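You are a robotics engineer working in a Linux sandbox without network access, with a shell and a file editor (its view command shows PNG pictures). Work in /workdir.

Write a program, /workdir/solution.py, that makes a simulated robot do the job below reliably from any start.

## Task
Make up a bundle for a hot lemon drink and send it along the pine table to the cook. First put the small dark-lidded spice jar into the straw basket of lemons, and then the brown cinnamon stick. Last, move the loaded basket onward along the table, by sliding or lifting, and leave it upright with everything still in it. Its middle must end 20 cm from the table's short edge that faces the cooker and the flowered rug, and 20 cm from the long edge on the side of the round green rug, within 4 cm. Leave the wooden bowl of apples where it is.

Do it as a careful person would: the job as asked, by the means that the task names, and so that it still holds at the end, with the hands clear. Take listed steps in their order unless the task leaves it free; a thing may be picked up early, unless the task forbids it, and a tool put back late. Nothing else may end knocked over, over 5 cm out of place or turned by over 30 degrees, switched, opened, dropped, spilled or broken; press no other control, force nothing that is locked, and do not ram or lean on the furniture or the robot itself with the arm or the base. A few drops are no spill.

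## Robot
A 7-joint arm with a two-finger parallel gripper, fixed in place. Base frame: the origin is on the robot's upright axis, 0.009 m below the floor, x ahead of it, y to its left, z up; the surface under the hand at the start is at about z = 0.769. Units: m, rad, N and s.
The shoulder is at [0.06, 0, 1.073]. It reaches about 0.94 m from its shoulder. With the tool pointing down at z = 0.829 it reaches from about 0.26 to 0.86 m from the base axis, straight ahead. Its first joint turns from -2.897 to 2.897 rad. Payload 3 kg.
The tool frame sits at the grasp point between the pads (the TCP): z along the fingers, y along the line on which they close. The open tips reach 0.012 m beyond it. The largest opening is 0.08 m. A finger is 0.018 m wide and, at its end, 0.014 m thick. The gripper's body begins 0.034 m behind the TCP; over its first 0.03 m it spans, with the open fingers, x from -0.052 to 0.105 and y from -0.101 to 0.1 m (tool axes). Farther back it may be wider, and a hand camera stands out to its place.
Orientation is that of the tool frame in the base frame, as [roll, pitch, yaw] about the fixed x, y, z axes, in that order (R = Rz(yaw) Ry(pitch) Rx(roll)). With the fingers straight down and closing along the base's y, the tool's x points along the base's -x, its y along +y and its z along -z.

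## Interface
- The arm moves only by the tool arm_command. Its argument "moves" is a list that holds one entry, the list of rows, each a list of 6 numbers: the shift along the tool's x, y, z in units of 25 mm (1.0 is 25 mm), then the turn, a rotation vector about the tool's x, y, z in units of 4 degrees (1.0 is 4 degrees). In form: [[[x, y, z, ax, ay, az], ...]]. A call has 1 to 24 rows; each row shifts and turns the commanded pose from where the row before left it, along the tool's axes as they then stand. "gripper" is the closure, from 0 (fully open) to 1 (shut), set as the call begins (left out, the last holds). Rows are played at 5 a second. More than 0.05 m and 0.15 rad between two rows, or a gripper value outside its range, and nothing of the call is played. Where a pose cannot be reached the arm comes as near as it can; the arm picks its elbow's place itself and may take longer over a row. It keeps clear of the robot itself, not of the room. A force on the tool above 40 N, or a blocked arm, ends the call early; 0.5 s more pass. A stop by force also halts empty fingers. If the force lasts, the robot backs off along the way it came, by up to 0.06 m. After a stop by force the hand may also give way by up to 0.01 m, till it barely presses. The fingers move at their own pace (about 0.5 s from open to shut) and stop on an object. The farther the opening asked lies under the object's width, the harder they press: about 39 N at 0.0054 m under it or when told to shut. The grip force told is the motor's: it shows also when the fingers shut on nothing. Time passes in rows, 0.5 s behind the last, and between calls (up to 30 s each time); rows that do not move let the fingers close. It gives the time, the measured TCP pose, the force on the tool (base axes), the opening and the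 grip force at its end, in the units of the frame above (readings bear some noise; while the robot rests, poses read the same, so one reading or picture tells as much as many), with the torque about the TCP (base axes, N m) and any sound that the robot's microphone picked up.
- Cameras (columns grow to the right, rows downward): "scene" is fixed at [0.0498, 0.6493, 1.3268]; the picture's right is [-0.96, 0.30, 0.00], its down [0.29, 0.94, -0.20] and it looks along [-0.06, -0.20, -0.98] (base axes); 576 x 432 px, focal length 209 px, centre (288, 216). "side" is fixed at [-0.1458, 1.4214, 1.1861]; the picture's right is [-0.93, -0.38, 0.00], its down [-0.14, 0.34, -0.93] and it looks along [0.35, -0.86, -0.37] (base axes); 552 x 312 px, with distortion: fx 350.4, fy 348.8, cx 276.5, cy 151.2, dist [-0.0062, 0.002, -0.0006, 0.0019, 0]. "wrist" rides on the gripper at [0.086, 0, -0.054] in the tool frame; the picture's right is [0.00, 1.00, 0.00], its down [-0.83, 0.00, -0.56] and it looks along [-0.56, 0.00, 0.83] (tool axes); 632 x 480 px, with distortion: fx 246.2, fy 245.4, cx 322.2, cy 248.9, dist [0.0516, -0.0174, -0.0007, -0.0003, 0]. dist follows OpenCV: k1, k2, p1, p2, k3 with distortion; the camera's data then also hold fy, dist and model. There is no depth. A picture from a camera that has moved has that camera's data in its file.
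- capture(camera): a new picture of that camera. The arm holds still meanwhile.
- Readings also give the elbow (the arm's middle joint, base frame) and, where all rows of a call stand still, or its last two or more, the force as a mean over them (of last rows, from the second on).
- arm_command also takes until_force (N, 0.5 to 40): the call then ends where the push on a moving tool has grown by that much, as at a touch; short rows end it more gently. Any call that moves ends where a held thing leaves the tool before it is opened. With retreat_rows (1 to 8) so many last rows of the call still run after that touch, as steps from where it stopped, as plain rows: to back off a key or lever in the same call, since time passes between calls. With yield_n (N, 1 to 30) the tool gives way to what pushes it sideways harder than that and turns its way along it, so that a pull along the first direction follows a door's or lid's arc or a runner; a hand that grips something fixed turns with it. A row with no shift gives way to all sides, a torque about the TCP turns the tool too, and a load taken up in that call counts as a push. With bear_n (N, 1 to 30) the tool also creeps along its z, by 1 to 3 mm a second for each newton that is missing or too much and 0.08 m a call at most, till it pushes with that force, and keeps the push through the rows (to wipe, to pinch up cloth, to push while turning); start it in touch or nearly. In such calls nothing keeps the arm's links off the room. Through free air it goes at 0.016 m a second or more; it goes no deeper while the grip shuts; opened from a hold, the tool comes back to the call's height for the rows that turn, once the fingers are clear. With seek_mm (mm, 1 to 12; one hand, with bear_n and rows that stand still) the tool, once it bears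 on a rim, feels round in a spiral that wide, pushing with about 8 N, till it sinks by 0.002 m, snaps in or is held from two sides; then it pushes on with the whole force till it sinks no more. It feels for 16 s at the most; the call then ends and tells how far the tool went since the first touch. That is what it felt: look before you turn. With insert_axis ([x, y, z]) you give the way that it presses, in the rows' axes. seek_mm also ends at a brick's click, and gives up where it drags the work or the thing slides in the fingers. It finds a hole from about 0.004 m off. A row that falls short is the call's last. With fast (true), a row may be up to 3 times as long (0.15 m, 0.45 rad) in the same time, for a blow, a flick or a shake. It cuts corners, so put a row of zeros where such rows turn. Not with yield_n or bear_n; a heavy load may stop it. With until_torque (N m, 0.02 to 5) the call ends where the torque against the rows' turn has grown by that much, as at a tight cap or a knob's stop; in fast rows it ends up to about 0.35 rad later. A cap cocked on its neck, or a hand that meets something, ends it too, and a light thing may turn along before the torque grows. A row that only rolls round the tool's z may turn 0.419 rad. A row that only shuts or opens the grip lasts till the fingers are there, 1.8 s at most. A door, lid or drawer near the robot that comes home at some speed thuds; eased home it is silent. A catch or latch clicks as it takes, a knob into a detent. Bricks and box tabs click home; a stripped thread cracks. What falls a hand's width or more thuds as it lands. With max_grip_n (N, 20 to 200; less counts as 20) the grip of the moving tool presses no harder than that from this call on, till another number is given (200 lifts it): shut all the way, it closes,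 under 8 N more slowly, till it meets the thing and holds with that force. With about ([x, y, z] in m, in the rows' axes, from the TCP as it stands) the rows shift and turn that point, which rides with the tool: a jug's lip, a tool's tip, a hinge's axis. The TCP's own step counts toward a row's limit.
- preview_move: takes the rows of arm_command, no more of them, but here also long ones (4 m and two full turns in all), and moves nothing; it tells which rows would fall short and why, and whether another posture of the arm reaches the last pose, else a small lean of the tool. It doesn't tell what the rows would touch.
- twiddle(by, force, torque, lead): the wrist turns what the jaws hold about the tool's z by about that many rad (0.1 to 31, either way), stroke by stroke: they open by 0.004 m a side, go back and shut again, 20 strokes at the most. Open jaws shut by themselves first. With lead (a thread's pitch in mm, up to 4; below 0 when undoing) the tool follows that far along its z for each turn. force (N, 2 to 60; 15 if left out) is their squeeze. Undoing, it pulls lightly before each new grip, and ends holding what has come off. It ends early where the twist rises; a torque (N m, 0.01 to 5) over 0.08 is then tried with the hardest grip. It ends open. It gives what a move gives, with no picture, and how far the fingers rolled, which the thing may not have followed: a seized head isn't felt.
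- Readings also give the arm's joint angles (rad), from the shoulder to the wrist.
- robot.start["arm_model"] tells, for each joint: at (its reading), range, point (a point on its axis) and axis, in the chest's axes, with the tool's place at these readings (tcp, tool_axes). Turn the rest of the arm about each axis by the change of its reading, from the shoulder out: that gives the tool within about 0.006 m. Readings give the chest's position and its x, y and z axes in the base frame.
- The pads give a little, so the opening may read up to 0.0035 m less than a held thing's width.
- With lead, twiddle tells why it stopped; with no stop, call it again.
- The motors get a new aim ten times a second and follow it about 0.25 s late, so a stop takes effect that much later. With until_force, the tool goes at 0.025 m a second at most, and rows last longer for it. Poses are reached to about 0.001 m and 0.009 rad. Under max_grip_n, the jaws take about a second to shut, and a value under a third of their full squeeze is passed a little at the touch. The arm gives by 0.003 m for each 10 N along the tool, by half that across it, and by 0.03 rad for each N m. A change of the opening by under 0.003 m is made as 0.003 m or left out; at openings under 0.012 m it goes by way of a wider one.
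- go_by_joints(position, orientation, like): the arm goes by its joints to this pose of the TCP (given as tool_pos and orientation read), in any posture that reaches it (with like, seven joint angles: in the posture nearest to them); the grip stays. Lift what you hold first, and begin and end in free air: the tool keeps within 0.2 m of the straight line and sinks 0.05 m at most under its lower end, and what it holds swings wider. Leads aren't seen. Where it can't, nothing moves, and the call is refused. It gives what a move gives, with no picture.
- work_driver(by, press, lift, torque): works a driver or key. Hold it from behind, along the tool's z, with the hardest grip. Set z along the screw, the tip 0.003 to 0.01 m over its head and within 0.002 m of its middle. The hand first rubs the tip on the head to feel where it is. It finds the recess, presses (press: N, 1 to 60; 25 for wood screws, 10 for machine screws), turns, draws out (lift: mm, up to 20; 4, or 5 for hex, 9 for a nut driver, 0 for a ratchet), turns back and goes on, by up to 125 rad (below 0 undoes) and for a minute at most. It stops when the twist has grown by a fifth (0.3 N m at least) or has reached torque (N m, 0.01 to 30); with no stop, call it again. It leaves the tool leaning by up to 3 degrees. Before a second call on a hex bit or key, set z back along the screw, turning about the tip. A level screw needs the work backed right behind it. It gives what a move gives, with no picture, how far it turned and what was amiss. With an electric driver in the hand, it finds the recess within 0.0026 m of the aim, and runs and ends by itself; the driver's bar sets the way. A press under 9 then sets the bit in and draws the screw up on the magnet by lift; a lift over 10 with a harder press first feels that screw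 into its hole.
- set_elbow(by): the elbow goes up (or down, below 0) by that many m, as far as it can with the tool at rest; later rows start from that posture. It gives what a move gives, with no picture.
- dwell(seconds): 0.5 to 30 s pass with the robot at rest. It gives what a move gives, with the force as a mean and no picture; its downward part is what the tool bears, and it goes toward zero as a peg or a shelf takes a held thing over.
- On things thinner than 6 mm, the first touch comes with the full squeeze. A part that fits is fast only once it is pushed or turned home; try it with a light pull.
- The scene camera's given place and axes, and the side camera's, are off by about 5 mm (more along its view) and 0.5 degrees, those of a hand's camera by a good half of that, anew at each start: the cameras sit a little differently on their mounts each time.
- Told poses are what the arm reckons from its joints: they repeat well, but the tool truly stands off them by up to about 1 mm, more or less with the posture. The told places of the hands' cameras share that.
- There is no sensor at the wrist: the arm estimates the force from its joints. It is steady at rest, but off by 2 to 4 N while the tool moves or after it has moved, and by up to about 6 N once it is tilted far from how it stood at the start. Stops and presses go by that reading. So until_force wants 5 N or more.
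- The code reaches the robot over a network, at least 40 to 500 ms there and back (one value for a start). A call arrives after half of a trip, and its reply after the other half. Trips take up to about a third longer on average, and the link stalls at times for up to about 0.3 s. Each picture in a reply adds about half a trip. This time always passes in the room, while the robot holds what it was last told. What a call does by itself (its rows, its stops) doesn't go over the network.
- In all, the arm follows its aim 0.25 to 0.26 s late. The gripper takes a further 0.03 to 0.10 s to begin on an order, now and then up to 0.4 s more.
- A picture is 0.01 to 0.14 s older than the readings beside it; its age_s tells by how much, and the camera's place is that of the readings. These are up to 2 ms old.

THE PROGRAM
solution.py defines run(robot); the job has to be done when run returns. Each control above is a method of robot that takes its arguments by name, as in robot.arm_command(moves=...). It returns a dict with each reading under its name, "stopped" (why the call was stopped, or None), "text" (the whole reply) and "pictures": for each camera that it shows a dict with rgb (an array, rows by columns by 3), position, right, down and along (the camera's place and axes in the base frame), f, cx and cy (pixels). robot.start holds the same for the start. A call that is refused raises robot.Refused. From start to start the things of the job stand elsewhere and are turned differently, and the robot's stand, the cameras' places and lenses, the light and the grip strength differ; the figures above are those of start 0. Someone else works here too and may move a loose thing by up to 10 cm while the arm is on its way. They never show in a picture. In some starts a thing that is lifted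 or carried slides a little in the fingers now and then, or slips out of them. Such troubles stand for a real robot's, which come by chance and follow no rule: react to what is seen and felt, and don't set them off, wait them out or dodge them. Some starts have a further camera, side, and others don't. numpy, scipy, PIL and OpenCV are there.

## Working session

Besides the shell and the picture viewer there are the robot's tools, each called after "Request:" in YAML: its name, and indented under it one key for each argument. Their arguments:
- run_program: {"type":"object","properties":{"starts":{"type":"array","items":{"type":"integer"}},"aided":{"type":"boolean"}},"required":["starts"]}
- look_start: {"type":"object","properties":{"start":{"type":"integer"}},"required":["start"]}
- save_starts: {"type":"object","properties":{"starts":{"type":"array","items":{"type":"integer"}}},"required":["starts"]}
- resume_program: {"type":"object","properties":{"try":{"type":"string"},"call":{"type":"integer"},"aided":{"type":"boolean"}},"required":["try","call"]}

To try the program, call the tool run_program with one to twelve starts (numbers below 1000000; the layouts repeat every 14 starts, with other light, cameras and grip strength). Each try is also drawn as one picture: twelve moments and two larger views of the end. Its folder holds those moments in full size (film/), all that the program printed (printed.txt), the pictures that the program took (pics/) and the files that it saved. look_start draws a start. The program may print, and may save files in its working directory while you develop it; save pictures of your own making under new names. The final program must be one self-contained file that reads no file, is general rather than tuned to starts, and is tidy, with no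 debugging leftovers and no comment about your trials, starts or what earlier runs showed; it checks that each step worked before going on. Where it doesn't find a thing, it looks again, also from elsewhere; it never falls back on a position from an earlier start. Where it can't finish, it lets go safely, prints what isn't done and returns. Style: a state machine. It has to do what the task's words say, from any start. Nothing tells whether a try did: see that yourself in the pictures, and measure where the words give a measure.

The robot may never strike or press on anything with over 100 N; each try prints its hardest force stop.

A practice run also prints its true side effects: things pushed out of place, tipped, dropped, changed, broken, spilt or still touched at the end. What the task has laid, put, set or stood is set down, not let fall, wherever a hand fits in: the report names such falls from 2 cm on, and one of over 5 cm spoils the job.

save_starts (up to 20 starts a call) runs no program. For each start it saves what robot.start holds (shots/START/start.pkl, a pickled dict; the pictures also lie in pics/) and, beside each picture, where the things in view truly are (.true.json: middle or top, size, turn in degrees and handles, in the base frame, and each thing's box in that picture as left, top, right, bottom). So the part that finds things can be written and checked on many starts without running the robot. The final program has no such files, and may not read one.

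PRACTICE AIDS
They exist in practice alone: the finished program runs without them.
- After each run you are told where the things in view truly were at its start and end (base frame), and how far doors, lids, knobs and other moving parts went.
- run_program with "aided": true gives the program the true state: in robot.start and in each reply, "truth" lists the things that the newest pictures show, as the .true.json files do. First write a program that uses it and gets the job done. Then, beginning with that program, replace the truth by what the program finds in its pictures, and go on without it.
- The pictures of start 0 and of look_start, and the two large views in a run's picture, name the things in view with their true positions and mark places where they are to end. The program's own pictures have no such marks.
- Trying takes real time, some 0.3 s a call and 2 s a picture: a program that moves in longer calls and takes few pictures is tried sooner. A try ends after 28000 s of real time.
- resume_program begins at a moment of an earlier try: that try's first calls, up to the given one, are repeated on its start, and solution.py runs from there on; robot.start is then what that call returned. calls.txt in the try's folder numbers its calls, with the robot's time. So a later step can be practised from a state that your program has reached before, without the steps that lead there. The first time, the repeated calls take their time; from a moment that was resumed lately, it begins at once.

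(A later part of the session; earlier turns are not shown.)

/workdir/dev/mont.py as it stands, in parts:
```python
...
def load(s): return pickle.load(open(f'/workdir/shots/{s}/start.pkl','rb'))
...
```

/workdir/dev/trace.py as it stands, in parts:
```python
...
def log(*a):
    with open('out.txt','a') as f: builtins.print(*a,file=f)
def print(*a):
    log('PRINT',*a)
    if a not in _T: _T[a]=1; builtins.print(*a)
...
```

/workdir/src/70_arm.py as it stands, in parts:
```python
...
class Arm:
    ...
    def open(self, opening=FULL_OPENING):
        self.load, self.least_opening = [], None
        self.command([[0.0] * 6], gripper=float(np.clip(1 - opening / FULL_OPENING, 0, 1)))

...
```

View /workdir/tmp/a.png

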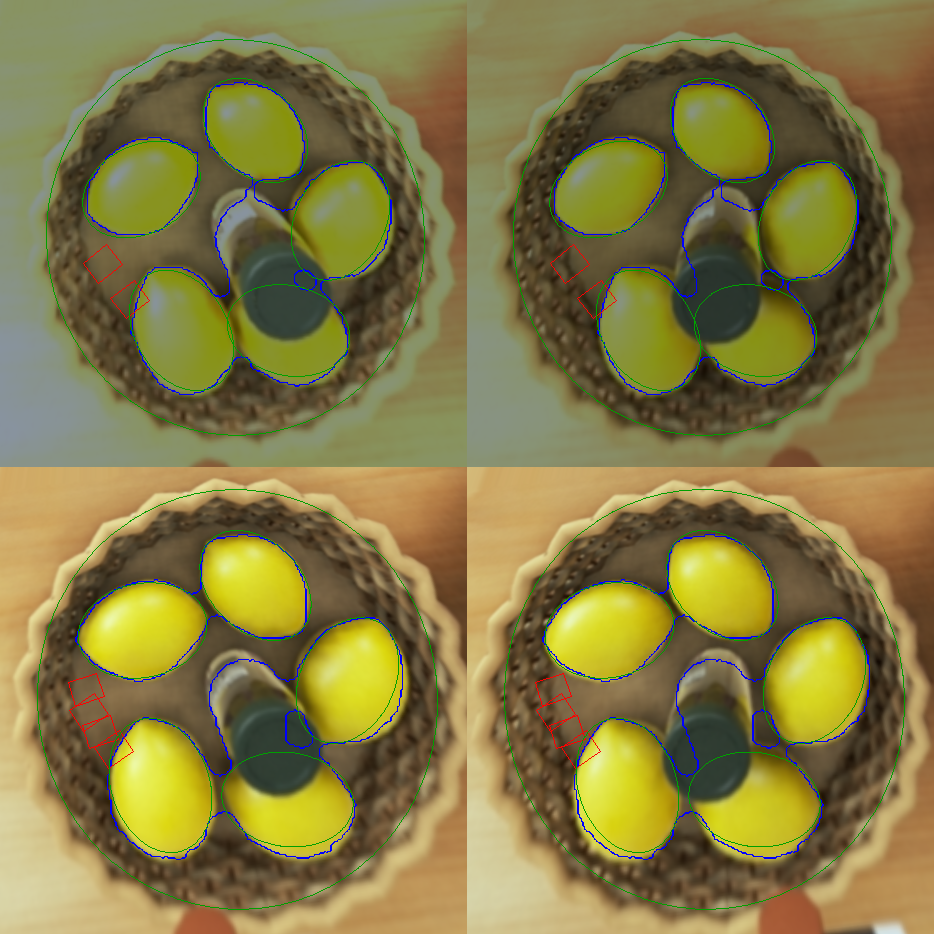

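Request:
run_program:
  starts: [100,101,102,103,104,105,106,107,108,109,110,111]
  aided: true

```text
start 100: the program ran to its end; ended at 283 s after 187 calls; force stops 0; side effects: none; picture: runs/014_start100/film.png
truly, at the start (base frame, m): cloves jar middle [0.419, 0.454, 0.809], turned -102.0 degrees; straw basket middle [0.576, 0.577, 0.792], turned 49.0 degrees; cinnamon quill middle [0.369, 0.324, 0.772], turned -15.0 degrees; pine table top [0.278, 0.489, 0.766], turned 49.0 degrees; red apple middle [0.302, 0.717, 0.833], turned -171.0 degrees; red apple middle [0.39, 0.692, 0.835], turned -41.0 degrees; teak fruit bowl middle [0.352, 0.725, 0.81], turned 49.0 degrees; red apple middle [0.37, 0.771, 0.833], turned 69.0 degrees; lemon middle [0.521, 0.542, 0.796], turned -92.0 degrees
truly, at the end (base frame, m): cloves jar middle [-0.017, 0.786, 0.813], turned -106.0 degrees; straw basket middle [-0.027, 0.779, 0.792], turned 49.0 degrees; cinnamon quill middle [-0.06, 0.734, 0.777], turned -14.0 degrees; pine table top [0.278, 0.489, 0.766], turned 49.0 degrees; lemon middle [-0.092, 0.756, 0.796], turned -115.0 degrees; lemon middle [-0.082, 0.821, 0.798], turned -162.0 degrees; lemon middle [-0.002, 0.724, 0.797], turned -10.0 degrees; lemon middle [0.038, 0.781, 0.799], turned 54.0 degrees; lemon middle [-0.006, 0.845, 0.797], turned 126.0 degrees; red apple middle [0.302, 0.717, 0.833], turned -171.0 degrees; teak fruit bowl middle [0.352, 0.725, 0.81], turned 49.0 degrees
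TAKE_STOCK: the arm fell short of its aim.
The jar and the stick are in the basket, which stands 1.6 cm from the cook's place.

start 101: the program ran to its end; ended at 325 s after 233 calls; force stops 0; side effects: lemon tipped; picture: runs/014_start101/film.png
truly, at the start (base frame, m): cloves jar middle [0.58, 0.233, 0.799], turned 18.0 degrees; straw basket middle [0.566, 0.552, 0.781], turned 47.0 degrees; cinnamon quill middle [0.135, 0.406, 0.762], turned 147.0 degrees; pine table top [0.265, 0.473, 0.756], turned 47.0 degrees
truly, at the end (base frame, m): cloves jar middle [0.002, 0.773, 0.803], turned 44.0 degrees; straw basket middle [0.002, 0.758, 0.781], turned 50.0 degrees; cinnamon quill middle [-0.027, 0.719, 0.766], turned -19.0 degrees; pine table top [0.265, 0.473, 0.756], turned 47.0 degrees; lemon middle [-0.058, 0.744, 0.786], turned -126.0 degrees; lemon middle [-0.039, 0.802, 0.787], turned -171.0 degrees; lemon middle [0.035, 0.7, 0.787], turned -13.0 degrees; lemon middle [0.054, 0.761, 0.788], turned 68.0 degrees; lemon middle [0.021, 0.819, 0.786], turned 107.0 degrees; red apple middle [0.296, 0.699, 0.823], turned -173.0 degrees; teak fruit bowl middle [0.346, 0.706, 0.8], turned 47.0 degrees; red apple middle [0.365, 0.752, 0.823], turned 67.0 degrees; red apple middle [0.383, 0.672, 0.825], turned -43.0 degrees
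TAKE_STOCK: the arm fell short of its aim.
SLIDE_BASKET: the arm fell short of its aim.
The jar and the stick are in the basket, which stands 2.3 cm from the cook's place.

start 102: the program ran to its end; ended at 221 s after 137 calls; force stops 0; side effects: none; picture: runs/014_start102/film.png
truly, at the start (base frame, m): cloves jar middle [0.205, 0.317, 0.798], turned 121.0 degrees; straw basket middle [0.573, 0.487, 0.782], turned 44.0 degrees; cinnamon quill middle [0.241, 0.371, 0.762], turned -114.0 degrees; pine table top [0.268, 0.425, 0.756], turned 44.0 degrees; lemon middle [0.585, 0.421, 0.788], turned -25.0 degrees; lemon middle [0.512, 0.455, 0.787], turned -97.0 degrees
truly, at the end (base frame, m): cloves jar middle [-0.001, 0.725, 0.803], turned 100.0 degrees; straw basket middle [0.008, 0.732, 0.782], turned 45.0 degrees; cinnamon quill middle [0.063, 0.748, 0.767], turned -48.0 degrees; pine table top [0.268, 0.425, 0.756], turned 44.0 degrees; lemon middle [-0.052, 0.699, 0.787], turned -96.0 degrees; lemon middle [-0.042, 0.778, 0.789], turned -168.0 degrees; lemon middle [0.02, 0.667, 0.788], turned -24.0 degrees; lemon middle [0.027, 0.795, 0.788], turned 133.0 degrees; lemon middle [0.076, 0.71, 0.79], turned 28.0 degrees; red apple middle [0.312, 0.65, 0.822], turned -176.0 degrees; teak fruit bowl middle [0.362, 0.653, 0.8], turned 44.0 degrees; red apple middle [0.384, 0.698, 0.822], turned 64.0 degrees
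The jar and the stick are in the basket, which stands 0.6 cm from the cook's place.

start 103: the program ran to its end; ended at 192 s after 123 calls; force stops 0; side effects: none; picture: runs/014_start103/film.png
truly, at the start (base frame, m): cloves jar middle [0.616, -0.104, 0.795], turned -22.0 degrees; straw basket middle [0.814, 0.094, 0.779], turned 7.0 degrees; cinnamon quill middle [0.555, 0.291, 0.759], turned 100.0 degrees; pine table top [0.533, 0.23, 0.752], turned 7.0 degrees
truly, at the end (base frame, m): cloves jar middle [0.512, 0.625, 0.8], turned -4.0 degrees; straw basket middle [0.513, 0.619, 0.779], turned 8.0 degrees; cinnamon quill middle [0.511, 0.563, 0.764], turned -164.0 degrees; pine table top [0.533, 0.23, 0.752], turned 7.0 degrees; lemon middle [0.445, 0.63, 0.784], turned -133.0 degrees; lemon middle [0.501, 0.686, 0.786], turned 155.0 degrees; lemon middle [0.471, 0.564, 0.785], turned -81.0 degrees; lemon middle [0.572, 0.651, 0.785], turned 83.0 degrees; lemon middle [0.565, 0.577, 0.787], turned 19.0 degrees; red apple middle [0.704, 0.382, 0.819], turned 147.0 degrees; teak fruit bowl middle [0.747, 0.354, 0.796], turned 7.0 degrees; red apple middle [0.791, 0.377, 0.819], turned 27.0 degrees; red apple middle [0.753, 0.305, 0.821], turned -83.0 degrees
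The jar and the stick are in the basket, which stands 0.7 cm from the cook's place.

start 104: the program ran to its end; ended at 228 s after 149 calls; force stops 0; side effects: none; picture: runs/014_start104/film.png
truly, at the start (base frame, m): cloves jar middle [0.45, -0.196, 0.811], turned 50.0 degrees; straw basket middle [0.727, -0.003, 0.794], turned -1.0 degrees; cinnamon quill middle [0.461, 0.016, 0.775], turned 130.0 degrees; pine table top [0.467, 0.167, 0.768], turned -1.0 degrees; red apple middle [0.656, 0.296, 0.835], turned 139.0 degrees; red apple middle [0.695, 0.213, 0.837], turned -91.0 degrees; teak fruit bowl middle [0.695, 0.263, 0.813], turned -1.0 degrees; red apple middle [0.742, 0.28, 0.835], turned 19.0 degrees; lemon middle [0.665, 0.016, 0.799], turned -142.0 degrees; lemon middle [0.725, 0.061, 0.8], turned 146.0 degrees
truly, at the end (base frame, m): cloves jar middle [0.504, 0.562, 0.816], turned 78.0 degrees; straw basket middle [0.494, 0.567, 0.794], turned 4.0 degrees; cinnamon quill middle [0.446, 0.567, 0.779], turned 118.0 degrees; pine table top [0.467, 0.167, 0.768], turned -1.0 degrees; lemon middle [0.437, 0.606, 0.799], turned -171.0 degrees; lemon middle [0.494, 0.633, 0.8], turned 149.0 degrees; lemon middle [0.473, 0.51, 0.8], turned -52.0 degrees; lemon middle [0.54, 0.52, 0.801], turned 5.0 degrees; lemon middle [0.559, 0.594, 0.799], turned 76.0 degrees; red apple middle [0.656, 0.296, 0.835], turned 139.0 degrees; teak fruit bowl middle [0.695, 0.263, 0.813], turned -1.0 degrees; red apple middle [0.742, 0.28, 0.835], turned 19.0 degrees
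The jar and the stick are in the basket, which stands 0.8 cm from the cook's place.

start 105: the program ran to its end; ended at 210 s after 149 calls; force stops 0; side effects: none; picture: runs/014_start105/film.png
truly, at the start (base frame, m): cloves jar middle [0.549, 0.289, 0.799], turned -146.0 degrees; straw basket middle [0.57, 0.535, 0.783], turned 45.0 degrees; cinnamon quill middle [0.163, 0.583, 0.762], turned 120.0 degrees; pine table top [0.266, 0.47, 0.756], turned 45.0 degrees; lemon middle [0.583, 0.469, 0.789], turned -24.0 degrees; lemon middle [0.51, 0.503, 0.788], turned -96.0 degrees
truly, at the end (base frame, m): cloves jar middle [0.015, 0.773, 0.804], turned -139.0 degrees; straw basket middle [0.005, 0.768, 0.783], turned 42.0 degrees; cinnamon quill middle [-0.033, 0.741, 0.767], turned 153.0 degrees; pine table top [0.266, 0.47, 0.756], turned 45.0 degrees; lemon middle [-0.062, 0.771, 0.788], turned -145.0 degrees; lemon middle [-0.032, 0.824, 0.789], turned 179.0 degrees; lemon middle [0.021, 0.704, 0.789], turned -25.0 degrees; lemon middle [0.042, 0.831, 0.788], turned 159.0 degrees; lemon middle [0.072, 0.768, 0.791], turned 45.0 degrees; red apple middle [0.308, 0.695, 0.823], turned -175.0 degrees; teak fruit bowl middle [0.358, 0.699, 0.8], turned 45.0 degrees; red apple middle [0.38, 0.744, 0.823], turned 65.0 degrees
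The jar and the stick are in the basket, which stands 1.1 cm from the cook's place.

start 106: the program ran to its end; ended at 235 s after 151 calls; force stops 0; side effects: none; picture: runs/014_start106/film.png
truly, at the start (base frame, m): cloves jar middle [0.351, -0.285, 0.802], turned -174.0 degrees; straw basket middle [0.463, -0.58, 0.784], turned -45.0 degrees; cinnamon quill middle [0.206, -0.243, 0.766], turned -36.0 degrees; pine table top [0.397, -0.275, 0.76], turned -45.0 degrees; lemon middle [0.432, -0.524, 0.789], turned 174.0 degrees; lemon middle [0.401, -0.592, 0.79], turned -114.0 degrees; lemon middle [0.505, -0.534, 0.79], turned 102.0 degrees; lemon middle [0.454, -0.643, 0.792], turned -42.0 degrees
truly, at the end (base frame, m): cloves jar middle [0.704, -0.017, 0.807], turned 179.0 degrees; straw basket middle [0.697, -0.005, 0.784], turned -37.0 degrees; cinnamon quill middle [0.661, 0.025, 0.77], turned -101.0 degrees; pine table top [0.397, -0.275, 0.76], turned -45.0 degrees; lemon middle [0.694, 0.058, 0.789], turned 141.0 degrees; lemon middle [0.749, 0.039, 0.79], turned 102.0 degrees; lemon middle [0.643, -0.03, 0.79], turned -100.0 degrees; lemon middle [0.749, -0.03, 0.79], turned 64.0 degrees; lemon middle [0.698, -0.072, 0.792], turned -39.0 degrees; red apple middle [0.622, -0.316, 0.826], turned 95.0 degrees; teak fruit bowl middle [0.626, -0.367, 0.804], turned -45.0 degrees; red apple middle [0.671, -0.388, 0.826], turned -25.0 degrees
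TAKE_STOCK: the arm fell short of its aim.
The jar and the stick are in the basket, which stands 0.6 cm from the cook's place.

start 107: the program ran to its end; ended at 207 s after 136 calls; force stops 0; side effects: none; picture: runs/014_start107/film.png
truly, at the start (base frame, m): cloves jar middle [0.495, 0.041, 0.809], turned -53.0 degrees; straw basket middle [0.724, -0.013, 0.793], turned 3.0 degrees; cinnamon quill middle [0.38, 0.343, 0.773], turned -81.0 degrees; pine table top [0.455, 0.144, 0.766], turned 3.0 degrees; lemon middle [0.658, 0.004, 0.798], turned -138.0 degrees; lemon middle [0.689, -0.07, 0.799], turned -66.0 degrees; lemon middle [0.718, 0.054, 0.799], turned 150.0 degrees; red apple middle [0.68, 0.202, 0.835], turned -87.0 degrees; lemon middle [0.768, -0.065, 0.801], turned 6.0 degrees; lemon middle [0.786, 0.014, 0.798], turned 78.0 degrees; red apple middle [0.637, 0.283, 0.833], turned 143.0 degrees; teak fruit bowl middle [0.677, 0.252, 0.81], turned 3.0 degrees; red apple middle [0.723, 0.271, 0.833], turned 23.0 degrees
truly, at the end (base frame, m): cloves jar middle [0.478, 0.54, 0.814], turned -57.0 degrees; straw basket middle [0.465, 0.542, 0.793], turned 8.0 degrees; cinnamon quill middle [0.414, 0.534, 0.778], turned -58.0 degrees; pine table top [0.455, 0.144, 0.766], turned 3.0 degrees; lemon middle [0.402, 0.575, 0.798], turned -162.0 degrees; lemon middle [0.46, 0.61, 0.799], turned 152.0 degrees; lemon middle [0.443, 0.48, 0.799], turned -49.0 degrees; lemon middle [0.515, 0.494, 0.801], turned 7.0 degrees; lemon middle [0.53, 0.572, 0.798], turned 79.0 degrees; red apple middle [0.637, 0.283, 0.833], turned 143.0 degrees; teak fruit bowl middle [0.677, 0.252, 0.81], turned 3.0 degrees; red apple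 middle [0.723, 0.271, 0.833], turned 23.0 degrees; red apple middle [0.68, 0.202, 0.835], turned -87.0 degrees
The jar and the stick are in the basket, which stands 0.5 cm from the cook's place.

start 108: the program ran to its end; ended at 198 s after 137 calls; force stops 0; side effects: none; picture: runs/014_start108/film.png
truly, at the start (base frame, m): cloves jar middle [0.24, 0.449, 0.808], turned -21.0 degrees; straw basket middle [0.612, 0.462, 0.792], turned 38.0 degrees; cinnamon quill middle [0.225, 0.38, 0.771], turned -144.0 degrees; pine table top [0.302, 0.432, 0.766], turned 38.0 degrees; lemon middle [0.55, 0.437, 0.797], turned -103.0 degrees; lemon middle [0.617, 0.397, 0.798], turned -31.0 degrees
truly, at the end (base frame, m): cloves jar middle [0.074, 0.758, 0.813], turned -43.0 degrees; straw basket middle [0.067, 0.754, 0.792], turned 45.0 degrees; cinnamon quill middle [0.026, 0.719, 0.776], turned 155.0 degrees; pine table top [0.302, 0.432, 0.766], turned 38.0 degrees; lemon middle [-0.004, 0.753, 0.797], turned -134.0 degrees; lemon middle [0.024, 0.808, 0.798], turned -169.0 degrees; lemon middle [0.081, 0.691, 0.798], turned -24.0 degrees; lemon middle [0.133, 0.745, 0.8], turned 48.0 degrees; lemon middle [0.101, 0.816, 0.798], turned 116.0 degrees; red apple middle [0.368, 0.651, 0.833], turned 178.0 degrees; teak fruit bowl middle [0.419, 0.649, 0.81], turned 38.0 degrees; red apple middle [0.445, 0.691, 0.833], turned 58.0 degrees
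The jar and the stick are in the basket, which stands 1.3 cm from the cook's place.

start 109: the program ran to its end; ended at 273 s after 197 calls; force stops 0; side effects: none; picture: runs/014_start109/film.png
truly, at the start (base frame, m): cloves jar middle [0.618, 0.285, 0.803], turned -69.0 degrees; straw basket middle [0.58, 0.548, 0.786], turned 48.0 degrees; cinnamon quill middle [0.323, 0.311, 0.767], turned -44.0 degrees; pine table top [0.28, 0.463, 0.76], turned 48.0 degrees; lemon middle [0.524, 0.513, 0.791], turned -93.0 degrees; lemon middle [0.596, 0.485, 0.792], turned -21.0 degrees; lemon middle [0.53, 0.589, 0.792], turned -165.0 degrees; red apple middle [0.395, 0.665, 0.829], turned -42.0 degrees; lemon middle [0.645, 0.543, 0.794], turned 51.0 degrees; red apple middle [0.307, 0.691, 0.827], turned -172.0 degrees; lemon middle [0.603, 0.608, 0.792], turned 123.0 degrees
truly, at the end (base frame, m): cloves jar middle [-0.007, 0.763, 0.808], turned -50.0 degrees; straw basket middle [-0.007, 0.751, 0.786], turned 42.0 degrees; cinnamon quill middle [-0.048, 0.714, 0.771], turned -19.0 degrees; pine table top [0.28, 0.463, 0.76], turned 48.0 degrees; lemon middle [-0.083, 0.744, 0.791], turned -122.0 degrees; lemon middle [-0.056, 0.802, 0.792], turned -169.0 degrees; lemon middle [0.014, 0.693, 0.792], turned -8.0 degrees; lemon middle [0.055, 0.751, 0.794], turned 48.0 degrees; lemon middle [0.015, 0.818, 0.792], turned 121.0 degrees; red apple middle [0.307, 0.691, 0.827], turned -172.0 degrees; teak fruit bowl middle [0.357, 0.698, 0.805], turned 48.0 degrees; red apple middle [0.376, 0.744, 0.827], turned 68.0 degrees
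TAKE_STOCK: the arm fell short of its aim.
The jar and the stick are in the basket, which stands 0.6 cm from the cook's place.

start 110: the program ran to its end; ended at 200 s after 135 calls; force stops 0; side effects: none; picture: runs/014_start110/film.png
truly, at the start (base frame, m): cloves jar middle [0.461, -0.083, 0.808], turned -23.0 degrees; straw basket middle [0.745, 0.065, 0.791], turned 6.0 degrees; cinnamon quill middle [0.488, 0.16, 0.772], turned 130.0 degrees; pine table top [0.466, 0.204, 0.766], turned 6.0 degrees; red apple middle [0.639, 0.354, 0.832], turned 146.0 degrees; red apple middle [0.686, 0.276, 0.834], turned -84.0 degrees; teak fruit bowl middle [0.681, 0.326, 0.81], turned 6.0 degrees; red apple middle [0.725, 0.348, 0.832], turned 26.0 degrees; lemon middle [0.681, 0.076, 0.796], turned -135.0 degrees; lemon middle [0.735, 0.128, 0.797], turned 153.0 degrees; lemon middle [0.715, 0.009, 0.796], turned -63.0 degrees
truly, at the end (base frame, m): cloves jar middle [0.461, 0.604, 0.813], turned -5.0 degrees; straw basket middle [0.453, 0.606, 0.791], turned 7.0 degrees; cinnamon quill middle [0.402, 0.601, 0.777], turned 123.0 degrees; pine table top [0.466, 0.204, 0.766], turned 6.0 degrees; lemon middle [0.394, 0.643, 0.796], turned -172.0 degrees; lemon middle [0.426, 0.549, 0.796], turned -62.0 degrees; lemon middle [0.445, 0.671, 0.797], turned 153.0 degrees; lemon middle [0.499, 0.562, 0.798], turned 10.0 degrees; lemon middle [0.51, 0.635, 0.796], turned 82.0 degrees; red apple middle [0.639, 0.354, 0.832], turned 146.0 degrees; teak fruit bowl middle [0.681, 0.326, 0.81], turned 6.0 degrees; red apple middle [0.725, 0.348, 0.832], turned 26.0 degrees
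The jar and the stick are in the basket, which stands 0.5 cm from the cook's place.

start 111: the program ran to its end; ended at 197 s after 147 calls; force stops 0; side effects: none; picture: runs/014_start111/film.png
truly, at the start (base frame, m): cloves jar middle [0.226, 0.445, 0.811], turned 48.0 degrees; straw basket middle [0.62, 0.519, 0.794], turned 45.0 degrees; cinnamon quill middle [0.479, 0.375, 0.775], turned 129.0 degrees; pine table top [0.315, 0.454, 0.769], turned 45.0 degrees; red apple middle [0.357, 0.679, 0.836], turned -175.0 degrees; red apple middle [0.443, 0.648, 0.838], turned -45.0 degrees; teak fruit bowl middle [0.408, 0.683, 0.813], turned 45.0 degrees
truly, at the end (base frame, m): cloves jar middle [0.064, 0.767, 0.816], turned 28.0 degrees; straw basket middle [0.054, 0.764, 0.794], turned 45.0 degrees; cinnamon quill middle [0.017, 0.732, 0.78], turned 159.0 degrees; pine table top [0.315, 0.454, 0.769], turned 45.0 degrees; lemon middle [-0.014, 0.757, 0.799], turned -135.0 degrees; lemon middle [0.008, 0.81, 0.8], turned -168.0 degrees; lemon middle [0.068, 0.702, 0.799], turned -25.0 degrees; lemon middle [0.117, 0.757, 0.801], turned 48.0 degrees; lemon middle [0.08, 0.822, 0.799], turned 120.0 degrees; red apple middle [0.357, 0.679, 0.836], turned -175.0 degrees; teak fruit bowl middle [0.408, 0.683, 0.813], turned 45.0 degrees; red apple middle [0.429, 0.728, 0.836], turned 65.0 degrees
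The jar and the stick are in the basket, which stands 0.5 cm from the cook's place.
```

```bash
cd /workdir && python dev/sum.py 014; awk '/STATE SLIDE/{p=1} p' runs/014_start101/out.txt | grep -v 'find_jar\|PIC\|find_st\|find_bowl' | cut -c1-135 | head -90; python - <<'E'
import json
L=json.load(open('/workdir/runs/014_start101/log.json')); last=None
for i,e in enumerate(L):
    x=sorted((t['size'][0],t['tilt']) for t in e['truth'] if t['name']=='lemon')
    x=[b for a,b in x]
    if len(x)==5 and x!=last: print(i,x); last=x
E
```

```text
014_start100 SG.R.jJ>.kK>.B.!.!.!.!.!.B.B.B. dz [-3.0, -1.0] goal(-3,-1) basket(-10,11) turn 0 bowl(0,0) clov foot 5 t0 cinn foot 5 t0 down ['0.0005', '0.0005']
014_start101 SG.R.R.jJ>.kK>.B.!.!.!.B!.B!.B!.B.B. dz [-5.0, -1.5] goal(-6,0) basket(0,-22) turn 3 bowl(0,0) clov foot 5 t0 cinn foot 5 t0 down ['0.0007', '-0.0005']
014_start102 SG.R.R.jJ>.kK>.B. dz [-3.0, -3.0] goal(-6,0) basket(-3,-8) turn 1 bowl(0,0) clov foot 4 t0 cinn foot 4 t0 down ['0.0003', '0.0051']
014_start103 SG.R.jJ>.kK>.B. dz [3.0, -3.0] goal(-7,-16) basket(-1,-20) turn 1 bowl(0,0) clov foot 5 t0 cinn foot 5 t0 down ['-0.0004', '0.0057']
014_start104 SG.R.R.jJ>.kK>.B.B. dz [-1.0, -1.5] goal(-4,-12) basket(-9,-9) turn 5 bowl(0,0) clov foot 5 t0 cinn foot 5 t0 down ['-0.0008', '0.0014']
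014_start105 SG.R.R.jJ>.kK>.B.B. dz [-3.0, -0.5] goal(-1,-3) basket(-3,-14) turn -3 bowl(0,0) clov foot 5 t0 cinn foot 5 t0 down ['0.0008', '0.0054']
014_start106 SG.!.R.R.jJjJ>.kK>.B. dz [-3.0, -1.5] goal(-3,-4) basket(-8,-6) turn 8 bowl(0,0) clov foot 4 t0 cinn foot 4 t0 down ['-0.0008', '0.0018']
014_start107 SG.R.R.jJ>.kK>.B. dz [-1.0, -1.5] goal(3,-6) basket(2,-12) turn 5 bowl(0,0) clov foot 5 t0 cinn foot 5 t0 down ['-0.0002', '0.0048']
014_start108 SG.R.R.jJ>.kK>.B. dz [-3.0, -2.0] goal(-5,-5) basket(-16,-11) turn 7 bowl(0,0) clov foot 5 t0 cinn foot 5 t0 down ['-0.0001', '0.0047']
014_start109 SG.R.R.jJ>.kK>.B.!.!.!.!.B.B.B. dz [-1.0, -1.5] goal(-3,-5) basket(-7,-3) turn -6 bowl(0,0) clov foot 5 t0 cinn foot 5 t0 down ['-0.0005', '0.004']
014_start110 SG.R.R.jJ>.kK>.B. dz [-3.0, -2.5] goal(-4,-4) basket(0,-8) turn 1 bowl(0,0) clov foot 4 t0 cinn foot 4 t0 down ['0.0001', '0.0033']
014_start111 SG.R.R.jJjJ>.kK>.B. dz [-4.0, -1.5] goal(-1,-4) basket(6,-5) turn 0 bowl(0,0) clov foot 5 t0 cinn foot 5 t0 down ['0.0007', '0.0019']
STATE SLIDE_BASKET 147.7
      #113 6  Pose([0.3927 0.6478 1.1133] y68 tw-40 l0) F [0.4, -2.4, -1.0] q [ 0.1  1.1 -0.1  1.5] o 0.08 0.0  
      #115 4  Pose([0.2714 0.6961 1.1154] y68 tw-50 l0) F [2.2, -1.5, 0.9] q [ 0.2  1.1 -0.1  1.5] o 0.08 0.1  
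    reaches True  0.0s
      #118 1 {'gripper': 0.65} Pose([0.2715 0.6961 1.1152] y68 tw-50 l0) F [2.4, -1.2, 0.3] q [ 0.2  1.1 -0.1  1.5] o 0.0269 0.1  
      #119 16  Pose([0.5022 0.4388 0.8553] y150 tw60 l18) F [0.8, -1.9, -0.4] q [ 0.2  2.2 -0.   0.2] o 0.0269 0.1  
    find_basket Dish([0.5662 0.5522] r0.118) [0.4727] 0.2s
      #121 12 {'until_force': 7} Pose([0.5123 0.4549 0.7988] y150 tw60 l18) F [-0.3, -2.3, 0.7] q [ 0.2  2.1 -0.1  0.2] o 0.0269 0.1  
      #122 2 {'gripper': 1.0, 'max_grip_n': 200} Pose([0.5115 0.4555 0.7991] y150 tw60 l17) F [1.7, -1.9, 3.1] q [ 0.2  2.  -0.1  0.2] 
      #123 10  Pose([0.4212 0.3738 0.7989] y150 tw59 l18) F [1.2, -2.5, 1.3] q [ 0.2  2.5 -0.1 -0.1] o 0.0082 37.9  
      #124 10  Pose([0.3042 0.3407 0.7986] y150 tw50 l18) F [0.5, -2.3, -0.3] q [ 0.2  2.8  0.  -0.3] o 0.0082 38.3  
      #125 10  Pose([0.1837 0.3611 0.7987] y150 tw34 l18) F [1.1, -1.6, -3.7] q [ 0.2  2.9  0.5 -0.3] o 0.0082 38.3  
      #126 4  Pose([0.1412 0.3848 0.8025] y150 tw27 l19) F [1.5, -2.8, -6.4] q [ 0.2  2.8  0.7 -0.3] o 0.0082 38.2  
      #127 1 {'gripper': 0.65} Pose([0.1413 0.3859 0.8035] y150 tw27 l19) F [1.7, -1.8, 0.2] q [ 0.2  2.8  0.7 -0.3] o 0.0281 0.1  
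      #128 5  Pose([0.1294 0.3653 0.8696] y150 tw26 l19) F [1.7, -1.0, 0.8] q [ 0.6  2.6  2.  -0.3] o 0.0281 0.1  
STATE TAKE_STOCK 176.4
      #129 2  Pose([0.1303 0.3652 0.9145] y150 tw26 l20) F [1.2, -2.0, -0.6] q [ 1.1  2.5  2.6 -0.4] o 0.0281 0.1  
      #130 1 {'gripper': 0.0} Pose([0.1301 0.3653 0.9144] y150 tw26 l20) F [1.8, -2.2, -0.4] q [ 1.1  2.5  2.6 -0.4] o 0.0796 0.1  
      #131 13  Pose([0.1678 0.3982 0.9297] y120 tw0 l12) F [0.2, -2.4, -0.3] q [ 0.5  2.2  2.9 -0.6] o 0.0796 0.0  
PRINT TAKE_STOCK: the arm fell short of its aim.
STATE RECOVER 180.5
      #132 4  Pose([0.1672 0.3973 0.9341] y120 tw-0 l12) F [0.9, -2.3, -0.1] q [ 0.5  2.2  2.9 -0.6] o 0.0796 0.1  
      #133 8  Pose([0.1669 0.3964 0.9371] y120 tw0 l13) F [0.6, -2.0, -0.3] q [ 0.5  2.2  2.9 -0.6] o 0.0796 0.1  
STATE TAKE_STOCK 182.1
      #134 8  Pose([0.1686 0.398  0.936 ] y119 tw-1 l13) F [-0.8, -2.1, 0.2] q [ 0.5  2.2  2.9 -0.6] o 0.0796 0.1  
PRINT TAKE_STOCK: the arm fell short of its aim.
STATE RECOVER 182.8
      #135 4  Pose([0.1679 0.3963 0.9408] y118 tw-1 l13) F [2.1, -0.7, -0.5] q [ 0.6  2.2  2.9 -0.6] o 0.0796 0.0  
      #136 7  Pose([0.1674 0.3948 0.9438] y118 tw-1 l13) F [0.4, -1.3, -0.2] q [ 0.6  2.2  2.9 -0.6] o 0.0796 0.1  
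STATE TAKE_STOCK 184.4
      #137 8  Pose([0.17   0.3966 0.9447] y117 tw-3 l14) F [0.3, -2.9, 0.4] q [ 0.6  2.2  2.9 -0.6] o 0.0796 0.1  
PRINT TAKE_STOCK: the arm fell short of its aim.
STATE RECOVER 185.2
      #138 4  Pose([0.1676 0.3938 0.9564] y117 tw-3 l15) F [0.0, -2.1, -1.1] q [ 0.8  2.3  2.9 -0.6] o 0.0796 0.0  
      #139 3  Pose([0.1676 0.3938 0.9563] y117 tw-3 l15) F [0.0, -2.1, -1.1] q [ 0.8  2.3  2.9 -0.6] o 0.0796 0.2  
      #140 7  Pose([0.1674 0.394  0.958 ] y117 tw-3 l15) F [0.7, -2.6, -1.4] q [ 0.8  2.3  2.9 -0.6] o 0.0796 0.0  
      #141 JOINTS Pose([0.1786 0.4341 1.2507] y75 tw-45 l0) [1.257, -0.337, 0.04, 1.969, 0.01, 1.51, -0.014] None
STATE TAKE_STOCK 193.2
      #142 8  Pose([0.2245 0.4499 0.9543] y74 tw-41 l0) F [-0.3, -2.5, 0.1] q [0.1 2.4 0.  0.7] o 0.0796 0.0  
      #144 2  Pose([0.155  0.4694 0.9544] y74 tw-50 l0) F [0.5, -0.7, -0.9] q [0.1 2.4 0.  0.7] o 0.0796 0.0  
    find_basket Dish([0.2012 0.4724] r0.116) [0.9345] 0.3s
STATE SLIDE_BASKET 196.5
      #146 9  Pose([0.3919 0.649  1.114 ] y69 tw-39 l0) F [0.3, -1.5, -0.9] q [-0.   1.1  0.   1.5] o 0.0796 0.0  
      #148 4  Pose([0.2714 0.6967 1.1149] y68 tw-50 l0) F [1.7, -2.1, -0.7] q [ 0.   1.1 -0.   1.5] o 0.0796 0.1  
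    reaches True  0.0s
      #151 1 {'gripper': 0.65} Pose([0.2709 0.697  1.115 ] y68 tw-50 l0) F [1.1, -2.4, -0.1] q [ 0.   1.1 -0.   1.5] o 0.0281 0.0  
      #152 19  Pose([0.184  0.3452 0.8551] y173 tw57 l18) F [0.3, -1.3, -1.0] q [-1.3  3.   0.3 -0.1] o 0.0281 0.2  
    find_basket Dish([0.2015 0.4755] r0.116) [0.4509] 0.2s
      #154 12 {'until_force': 7} Pose([0.1846 0.3472 0.8497] y173 tw57 l18) F [0.6, -1.4, -1.0] q [-1.6  3.   0.2 -0.2] o 0.0281 0.0  
PRINT SLIDE_BASKET: the arm fell short of its aim.
STATE RECOVER 209.2
      #155 4  Pose([0.1828 0.3319 0.8975] y172 tw58 l18) F [1.1, -2.4, -1.3] q [-0.   3.   0.5  0.1] o 0.0281 0.0  
      #156 9  Pose([0.1824 0.3317 1.1148] y172 tw58 l18) F [0.3, -1.2, -0.6] q [0.2 2.8 0.3 0.9] o 0.0281 0.0  
      #157 JOINTS Pose([0.2162 0.4222 1.2504] y70 tw-45 l0) [1.169, -0.339, 0.038, 1.97, 0.012, 1.506, -0.01] None
STATE TAKE_STOCK 216.7
      #158 1 {'gripper': 0.0} Pose([0.2162 0.422  1.2504] y70 tw-45 l0) F [0.8, -2.5, -0.7] q [0.  2.  0.  1.5] o 0.08 0.1  
      #159 8  Pose([0.2296 0.4427 0.9541] y73 tw-41 l0) F [-0.3, -1.7, -1.3] q [0.1 2.5 0.  0.7] o 0.08 0.1  
      #161 2  Pose([0.1605 0.463  0.9539] y73 tw-49 l0) F [1.9, -2.1, 0.3] q [0.2 2.5 0.  0.7] o 0.08 0.0  
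    find_basket Dish([0.2012 0.4724] r0.116) [0.9271] 0.3s
STATE SLIDE_BASKET 221.1
      #163 9  Pose([0.3911 0.6483 1.1136] y68 tw-40 l0) F [1.4, -3.6, -0.6] q [ 0.   1.1 -0.   1.5] o 0.08 0.0  
      #165 4  Pose([0.2715 0.6975 1.1145] y68 tw-50 l0) F [0.7, -1.2, -1.0] q [ 0.1  1.1 -0.   1.5] o 0.08 0.1  
    reaches True  0.0s
      #168 1 {'gripper': 0.65} Pose([0.2715 0.6975 1.1147] y68 tw-50 l0) F [0.9, -1.5, -1.0] q [ 0.1  1.1 -0.   1.5] o 0.0285 0.0  
      #169 19  Pose([0.1861 0.3447 0.8551] y173 tw58 l18) F [0.8, -2.8, 0.2] q [-1.3  3.   0.3 -0.1] o 0.0285 0.1  
    find_basket Dish([0.2004 0.476 ] r0.116) [0.4522] 0.2s
      #171 12 {'until_force': 7} Pose([0.1863 0.3458 0.8497] y173 tw58 l18) F [-1.1, -3.6, -1.5] q [-1.6  3.   0.3 -0.2] o 0.0285 0.0  
PRINT SLIDE_BASKET: the arm fell short of its aim.
STATE RECOVER 234.0
      #172 4  Pose([0.1841 0.3295 0.8968] y173 tw58 l18) F [-0.3, -0.9, 1.2] q [0.  3.  0.5 0.1] o 0.0285 0.0  
      #173 9  Pose([0.184  0.3301 1.115 ] y173 tw58 l18) F [0.6, -1.1, -1.3] q [0.2 2.8 0.3 0.9] o 0.0285 0.0  
      #174 JOINTS Pose([0.2181 0.4209 1.2508] y69 tw-45 l0) [1.162, -0.337, 0.038, 1.967, 0.017, 1.511, -0.014] None
STATE TAKE_STOCK 241.8
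      #175 1 {'gripper': 0.0} Pose([0.2181 0.4209 1.2508] y69 tw-45 l0) F [0.7, -3.1, -0.6] q [0.  2.  0.  1.5] o 0.08 0.1  
      #176 8  Pose([0.2317 0.443  0.9543] y73 tw-40 l0) F [0.7, -3.2, -1.6] q [ 0.1  2.5 -0.   0.7] o 0.08 0.1  
      #178 2  Pose([0.1602 0.4633 0.9548] y73 tw-50 l0) F [-1.0, -1.9, 0.2] q [0.2 2.5 0.  0.7] o 0.08 0.0  
    find_basket Dish([0.2012 0.4724] r0.116) [0.9329] 0.2s
STATE SLIDE_BASKET 246.4
      #180 9  Pose([0.3919 0.6499 1.1125] y68 tw-40 l0) F [1.6, -1.4, -1.4] q [0.  1.1 0.  1.5] o 0.08 0.0  
      #182 4  Pose([0.2698 0.6957 1.1149] y68 tw-50 l0) F [-0.5, -1.0, -0.2] q [ 0.1  1.1 -0.   1.5] o 0.08 0.0  
    reaches True  0.0s
      #185 1 {'gripper': 0.65} Pose([0.2699 0.6956 1.1149] y68 tw-50 l0) F [0.3, 0.0, -0.6] q [ 0.1  1.1 -0.   1.5] o 0.0281 0.1  
      #186 19  Pose([0.1863 0.3456 0.8546] y173 tw58 l18) F [0.2, -1.3, -1.5] q [-1.4  3.   0.4 -0.1] o 0.0281 0.1  
    find_basket Dish([0.2004 0.4752] r0.116) [0.4543] 0.2s
      #188 12 {'until_force': 7} Pose([0.186  0.3465 0.85  ] y173 tw58 l18) F [0.2, -1.5, -0.7] q [-1.6  3.   0.3 -0.2] o 0.0281 0.0  
PRINT SLIDE_BASKET: the arm fell short of its aim.
STATE RECOVER 259.3
      #189 4  Pose([0.1843 0.3298 0.8971] y173 tw58 l19) F [0.0, -0.6, -0.2] q [-0.1  3.   0.6  0.1] o 0.0281 0.1  
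      #190 9  Pose([0.1848 0.3308 1.1154] y173 tw58 l19) F [1.0, -2.1, -2.0] q [0.2 2.8 0.3 0.9] o 0.0281 0.1  
      #191 JOINTS Pose([0.219  0.4214 1.2505] y69 tw-45 l0) [1.166, -0.337, 0.035, 1.969, 0.01, 1.506, -0.01] None
12 [0, 0, 0, 0, 0]
58 [0, 0, 0, 0, 35]
61 [0, 0, 0, 0, 42]
```

```bash
cd /workdir && cat > dev/lem.py <<'E'
import sys,glob,json,re,numpy as np
w=lambda a:(a+180)%360-180
for d in sorted(sum([glob.glob('/workdir/runs/%s_*'%a) for a in sys.argv[1:]],[]),key=lambda r:(r.split('/')[-1][:3],int(r.split('start')[1]))):
    L=json.load(open(d+'/log.json')); act={}; cur='0'
    for l in open(d+'/out.txt'):
        m=re.match(r'STATE (MAKE_ROOM|STOW_JAR|STOW_STICK|SLIDE)\w* (\S+)',l)
        if m: cur={'MAKE_ROOM':'R','STOW_JAR':'J','STOW_STICK':'K','SLIDE':'B'}[m[1]]+m[2]
        m=re.search(r'PIC (\d+)',l)
        if m: act[int(m[1])]=cur
    S={}
    for i,e in enumerate(L):
        b=[t for t in e['truth'] if t['name']=='straw basket']; x=[t for t in e['truth'] if t['name']=='lemon']
        if b and len(x)==5:
            b=b[0]; x.sort(key=lambda t:(np.degrees(np.arctan2(t['centre'][1]-b['centre'][1],t['centre'][0]-b['centre'][0]))-b['yaw']+16)%360)
            S[act[i]]=np.array([[t['yaw']-b['yaw'],t['tilt']] for t in x])
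    if not S: continue
    f=list(S.values())[0]
    print(d.split('/')[-1],'r%.3f'%(b and [t for e in L for t in e['truth'] if t['name']=='straw basket'][0]['size'][0]/2),' '.join('%s%d%s'%(k[0],abs(w(v[:,0]-f[:,0])).max(),'/t%d'%v[:,1].max() if v[:,1].max()>1 else '') for k,v in list(S.items())[1:]))
E
python dev/lem.py 009 012 013 014;  grep -n -B1 -A14 'PIC 5[56] ' runs/014_start101/out.txt | grep -v 'PIC\|find_jar' | cut -c1-170
```

```text
009_start0 r0.124 R21 R39
009_start1 r0.121 R20
009_start3 r0.118 R15 R31
009_start4 r0.127 R17
009_start5 r0.127 R17 R32
009_start6 r0.120 R18 R37
009_start7 r0.126 R19 R35
009_start8 r0.118 R21 R38
009_start9 r0.127 R13 R28
009_start10 r0.123 R13 R30
009_start11 r0.121 R15 R31
009_start12 r0.119 R21 R37
012_start1 r0.121 R17 R21 J21 K22 B22
012_start3 r0.118 R19 R33 J33 K34 B33
012_start4 r0.127 R18 R19 J19 K18 B18
012_start5 r0.127 R17 R23 J23 J23
012_start9 r0.127 R14 R26 J26 K26 B28
012_start10 r0.123 R19 R34 J34 K34 K34 K34 B43
012_start11 r0.121 R14 J14 K16 B15 B15
012_start12 r0.119 R20 R38 J38 K38 B45 B75
012_start13 r0.118 R20 R37 J37 K37 B23 B41
013_start2 r0.121 R18 R39 J39 K39 B36 B36
013_start5 r0.127 R17 R31/t5 J31/t5 K31/t5 K31/t5 K31/t5 B32
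013_start19 r0.127 R19 J19 K19 B18
013_start21 r0.126 R18 R34 J34 K34 B32 B32
013_start26 r0.119 R8 R22 J22 K23 K23 B23
013_start27 r0.118 R22 R41 J41 K41 B41
013_start33 r0.127 R17 J17 K17 K17 B18
013_start35 r0.126 R15 R30 J30 K30 B29 B28
013_start41 r0.118 R17 R33 J33 K33 B34
013_start47 r0.127 R15 R39 J39 K39 B40
014_start100 r0.121 R20 J20 K25 B24 B24 B23 B23
014_start101 r0.118 R17 R33 J33 K33 B31 B31 B31 B31 B36/t35 B35/t42
014_start102 r0.127 R16 R21 J21 K21 B20
014_start103 r0.127 R19 J19 K20 B20
014_start104 r0.120 R19 R32 J32 K32 B34 B34
014_start105 r0.126 R17 R36 J36 K36 B41 B46
014_start106 r0.118 R15 R35 J35 K35 B41
014_start107 r0.127 R13 R28 J28 K28 B29
014_start108 r0.123 R17 R35 J35 K35 B38
014_start109 r0.121 R18 R29 J29 K29 B26 B24 B23 B23
014_start110 r0.119 R20 R37 J37 K37 B38
014_start111 r0.118 R21 R38 J38 K38 B39
310-      #197 9  Pose([0.393  0.6475 1.1151] y68 tw-40 l0) F [0.5, -3.3, 0.2] q [0.  1.1 0.  1.4] o 0.08 0.0  
312-      #199 4  Pose([0.2718 0.6964 1.1133] y68 tw-50 l0) F [1.5, -1.7, -0.3] q [ 0.1  1.1 -0.   1.5] o 0.08 0.1  
314-    find_bowl Dish([0.3439 0.7056] r0.139) [0.605] 0.1s
315-    reaches True  0.0s
316-      #202 1 {'gripper': 0.65} Pose([0.2711 0.6961 1.1135] y68 tw-50 l0) F [1.6, -0.7, 0.5] q [ 0.1  1.1 -0.   1.5] o 0.0285 0.0  
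317-      #203 18  Pose([0.1691 0.3505 0.8546] y165 tw47 l18) F [0.2, -1.5, -0.6] q [-0.2  3.  -0.1 -0.2] o 0.0285 0.0  
319-    find_basket Dish([0.1999 0.4765] r0.116) [0.4999] 0.2s
320-      #205 12 {'until_force': 7} Pose([0.172  0.3669 0.7986] y165 tw47 l18) F [1.2, -0.9, -1.2] q [-0.2  2.9 -0.2 -0.3] o 0.0285 0.1  
321-      #206 2 {'gripper': 1.0, 'max_grip_n': 200} Pose([0.1718 0.3665 0.7984] y165 tw47 l17) F [-0.6, -2.0, -1.1] q [-0.2  2.9 -0.2 -0.3] o 0.0094 38.5  
322-      #207 10  Pose([0.0873 0.4554 0.8004] y165 tw33 l18) F [2.2, -2.8, -8.1] q [-0.2  2.7  0.1 -0.2] o 0.0094 38.0  
323-      #208 10  Pose([0.0206 0.5574 0.8049] y165 tw26 l19) F [1.3, -2.3, -7.5] q [-0.3  2.4  0.2 -0. ] o 0.0094 37.8  
324-      #209 10  Pose([-0.0456  0.66    0.8011] y165 tw21 l19) F [1.3, -2.1, -7.1] q [-0.3  1.9  0.1  0.2] o 0.0097 37.8  
325-      #210 2  Pose([-0.06    0.6651  0.8006] y165 tw19 l18) F [0.7, -1.9, -8.1] q [-0.3  1.9  0.1  0.3] o 0.0097 37.7  
326-      #211 1 {'gripper': 0.65} Pose([-0.0603  0.6665  0.8012] y165 tw19 l18) F [-0.1, -1.8, 0.6] q [-0.3  1.9  0.1  0.3] o 0.0277 0.0  
327-      #212 6  Pose([-0.0663  0.6451  0.8675] y165 tw19 l18) F [0.4, -1.0, -1.2] q [-0.3  2.   0.   0.3] o 0.0277 0.0  
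```

```bash
cd /workdir && cat > dev/lem2.py <<'E'
import sys,glob,json,re,numpy as np
from collections import Counter
w=lambda a:(a+180)%360-180
C=Counter()
for d in sorted(sum([glob.glob('/workdir/runs/%s_*'%a) for a in sys.argv[1:]],[]),key=lambda r:(r.split('/')[-1][:3],int(r.split('start')[1]))):
    L=json.load(open(d+'/log.json')); act={}; cur=None; on=False; Z={}
    for l in open(d+'/out.txt'):
        if l.startswith('STATE'): on='SLIDE' in l; g=False
        m=re.search(r'Pose\(\[\s*(\S+)\s+(\S+)\s+([\d.]+)',l)
        if on and 'max_grip' in l: cur=tuple(map(float,m.groups())); g=True; Z[cur]=[]
        elif on and 'gripper' in l: g=False
        if on and g and m: Z[cur].append(float(m[3])-cur[2])
        m=re.search(r'PIC (\d+)',l)
        if m: act[int(m[1])]=cur
    S={}
    for i,e in enumerate(L):
        for t in e['truth']: C[t['name'][:4],t.get('tilt')]+=1
        b=[t for t in e['truth'] if t['name']=='straw basket']; x=[t for t in e['truth'] if t['name']=='lemon']
        if b and len(x)==5:
            b=b[0]; z=lambda p:(complex(*p[:2])-complex(*b['centre'][:2]))*np.exp(-1j*np.radians(b['yaw']))
            x.sort(key=lambda t:(np.degrees(np.angle(z(t['centre'])))+16)%360)
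            S[act[i]]=(np.array([z(t['centre']) for t in x]),[t['tilt'] for t in x],b)
    K=list(S)
    for a,k in zip(K,K[1:]):
        b=S[a][2]; ang=w(np.degrees(np.arctan2(k[1]-b['centre'][1],k[0]-b['centre'][0]))-b['yaw'])
        print(d.split('/')[-1],'grip %4d lift %.0f n%d'%(ang,max(Z[k])*1e3,len(Z[k])-1),'radial',np.round((abs(S[k][0])-abs(S[a][0]))*1e3).astype(int),'moved',np.round(abs(S[k][0]-S[a][0])*1e3).astype(int),max(S[k][1]) or '')
print(sorted((k,v) for k,v in C.items() if k[0] in('lemo','cinn','clov') and k[1] is not None and k[1]<10))
E
python dev/lem2.py 012 013 014
```

```text
012_start1 grip  -89 lift 4 n7 radial [1 3 0 0 1] moved [1 3 0 1 1] 
012_start3 grip  -94 lift 5 n7 radial [ 0  2  1  0 -1] moved [2 3 2 1 2] 
012_start4 grip  -88 lift 5 n7 radial [ 1  1  0 -1 -1] moved [1 1 3 1 1] 
012_start9 grip  -85 lift 5 n7 radial [ 3  0 -1 -1  1] moved [4 3 3 1 2] 
012_start10 grip  -84 lift 4 n7 radial [ 7  2 -7 -3  4] moved [11 23 17  3  5] 
012_start11 grip -144 lift 1 n2 radial [ 1  2 -1 -1  0] moved [1 3 2 1 1] 
012_start11 grip  128 lift 3 n6 radial [ 0 -1 -1  1  1] moved [1 1 1 1 1] 
012_start12 grip  -81 lift 6 n6 radial [-7  6 -4 -6  4] moved [10 10 11  6  4] 
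012_start12 grip -172 lift 2 n2 radial [ 14 -17   2   0  -6] moved [14 18  5  3 14] 
012_start13 grip  -97 lift 5 n7 radial [-6  2 10 -2 -2] moved [10 13 10  2  3] 
012_start13 grip  -97 lift 0 n1 radial [ -1   4 -13  -1  -1] moved [ 5  9 13  5  2] 
013_start2 grip -169 lift 4 n4 radial [ 0  6  4  0 -4] moved [9 8 4 0 5] 
013_start2 grip  -80 lift 5 n4 radial [-3  3  2  2 -2] moved [7 3 3 2 2] 
013_start5 grip  -89 lift 5 n7 radial [ 1  2  1 -1 -2] moved [2 2 1 2 2] 
013_start19 grip  -89 lift 6 n7 radial [ 2  2  0  1 -2] moved [3 2 1 1 3] 
013_start21 grip  -96 lift 5 n7 radial [ 0  2  3  2 -1] moved [4 2 4 2 2] 
013_start21 grip  -96 lift 0 n1 radial [ 2  1  0  1 -1] moved [2 2 0 1 2] 
013_start26 grip  -89 lift 5 n7 radial [0 1 0 0 0] moved [1 2 1 0 1] 
013_start27 grip  -90 lift 4 n7 radial [ 1  2  2 -1 -1] moved [2 2 3 1 2] 
013_start33 grip  -88 lift 6 n7 radial [ 0  1 -1  0  0] moved [1 2 2 0 0] 
013_start35 grip  -96 lift 4 n7 radial [-1 -1  1  1  0] moved [1 2 3 2 1] 
013_start35 grip  -97 lift 0 n1 radial [ 1  1  1  0 -1] moved [1 3 1 1 3] 
013_start41 grip  -90 lift 5 n7 radial [ 1  1  1 -2 -1] moved [1 1 1 2 2] 
013_start47 grip  -88 lift 5 n7 radial [ 1  2  2  0 -2] moved [2 2 3 0 2] 
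014_start100 grip -168 lift 2 n4 radial [ 1  3  0 -1 -1] moved [3 3 1 2 2] 
014_start100 grip -147 lift 7 n4 radial [ 0  0 -1  0  0] moved [1 0 1 1 0] 
014_start100 grip -165 lift 0 n1 radial [ 0  1  2 -1  0] moved [1 1 2 1 1] 
014_start100 grip -162 lift 0 n1 radial [ 3  1  1 -1  0] moved [3 1 1 1 3] 
014_start101 grip -166 lift 3 n4 radial [ 1  5  3 -1 -4] moved [9 6 3 2 6] 
014_start101 grip -148 lift 6 n4 radial [  6 -11  -8   6  -9] moved [13 20  9  6  9] 35
014_start101 grip -165 lift 0 n1 radial [-6  3  0  1  1] moved [7 4 0 1 1] 42
014_start102 grip  -88 lift 5 n7 radial [ 0  1  0 -2 -1] moved [0 1 0 2 2] 
014_start103 grip  -89 lift 5 n7 radial [ 0  0  0  0 -1] moved [0 0 1 1 1] 
014_start104 grip  -81 lift 5 n6 radial [ 4 -1  0  0  1] moved [6 7 2 0 1] 
014_start104 grip -164 lift 0 n1 radial [ 2  2  0 -2 -1] moved [3 2 1 2 3] 
014_start105 grip  -81 lift 6 n6 radial [-3  2 -5 -4  3] moved [ 5 12 11  4  4] 
014_start105 grip -173 lift 0 n1 radial [ 8 -2 -2  3 -5] moved [ 8  2  3  4 12] 
014_start106 grip  -82 lift 6 n7 radial [-5  2 -6 -3  3] moved [11 13 13  3  4] 
014_start107 grip  -85 lift 6 n7 radial [ 4  1  0 -2  0] moved [6 6 4 2 2] 
014_start108 grip  -83 lift 5 n7 radial [ 5  1 -2 -1 -1] moved [7 7 7 1 1] 
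014_start109 grip -166 lift 1 n4 radial [ 1  5  2  1 -3] moved [6 7 2 2 5] 
014_start109 grip -146 lift 4 n4 radial [ 2 -3  3 -1  6] moved [8 7 3 2 6] 
014_start109 grip -167 lift 0 n1 radial [ 1  3  0 -1 -3] moved [6 5 1 2 6] 
014_start109 grip -168 lift 0 n1 radial [ 2  0  1 -2 -3] moved [6 2 2 2 6] 
014_start110 grip  -88 lift 5 n7 radial [ 1  1  1  0 -1] moved [2 2 2 1 1] 
014_start111 grip  -91 lift 5 n7 radial [1 1 1 1 0] moved [1 1 2 1 2] 
[(('cinn', 0), 1451), (('cinn', 1), 3), (('cinn', 2), 2), (('cinn', 4), 4), (('cinn', 5), 1), (('clov', 0), 1450), (('clov', 1), 11), (('lemo', 0), 5302), (('lemo', 5), 37)]
```

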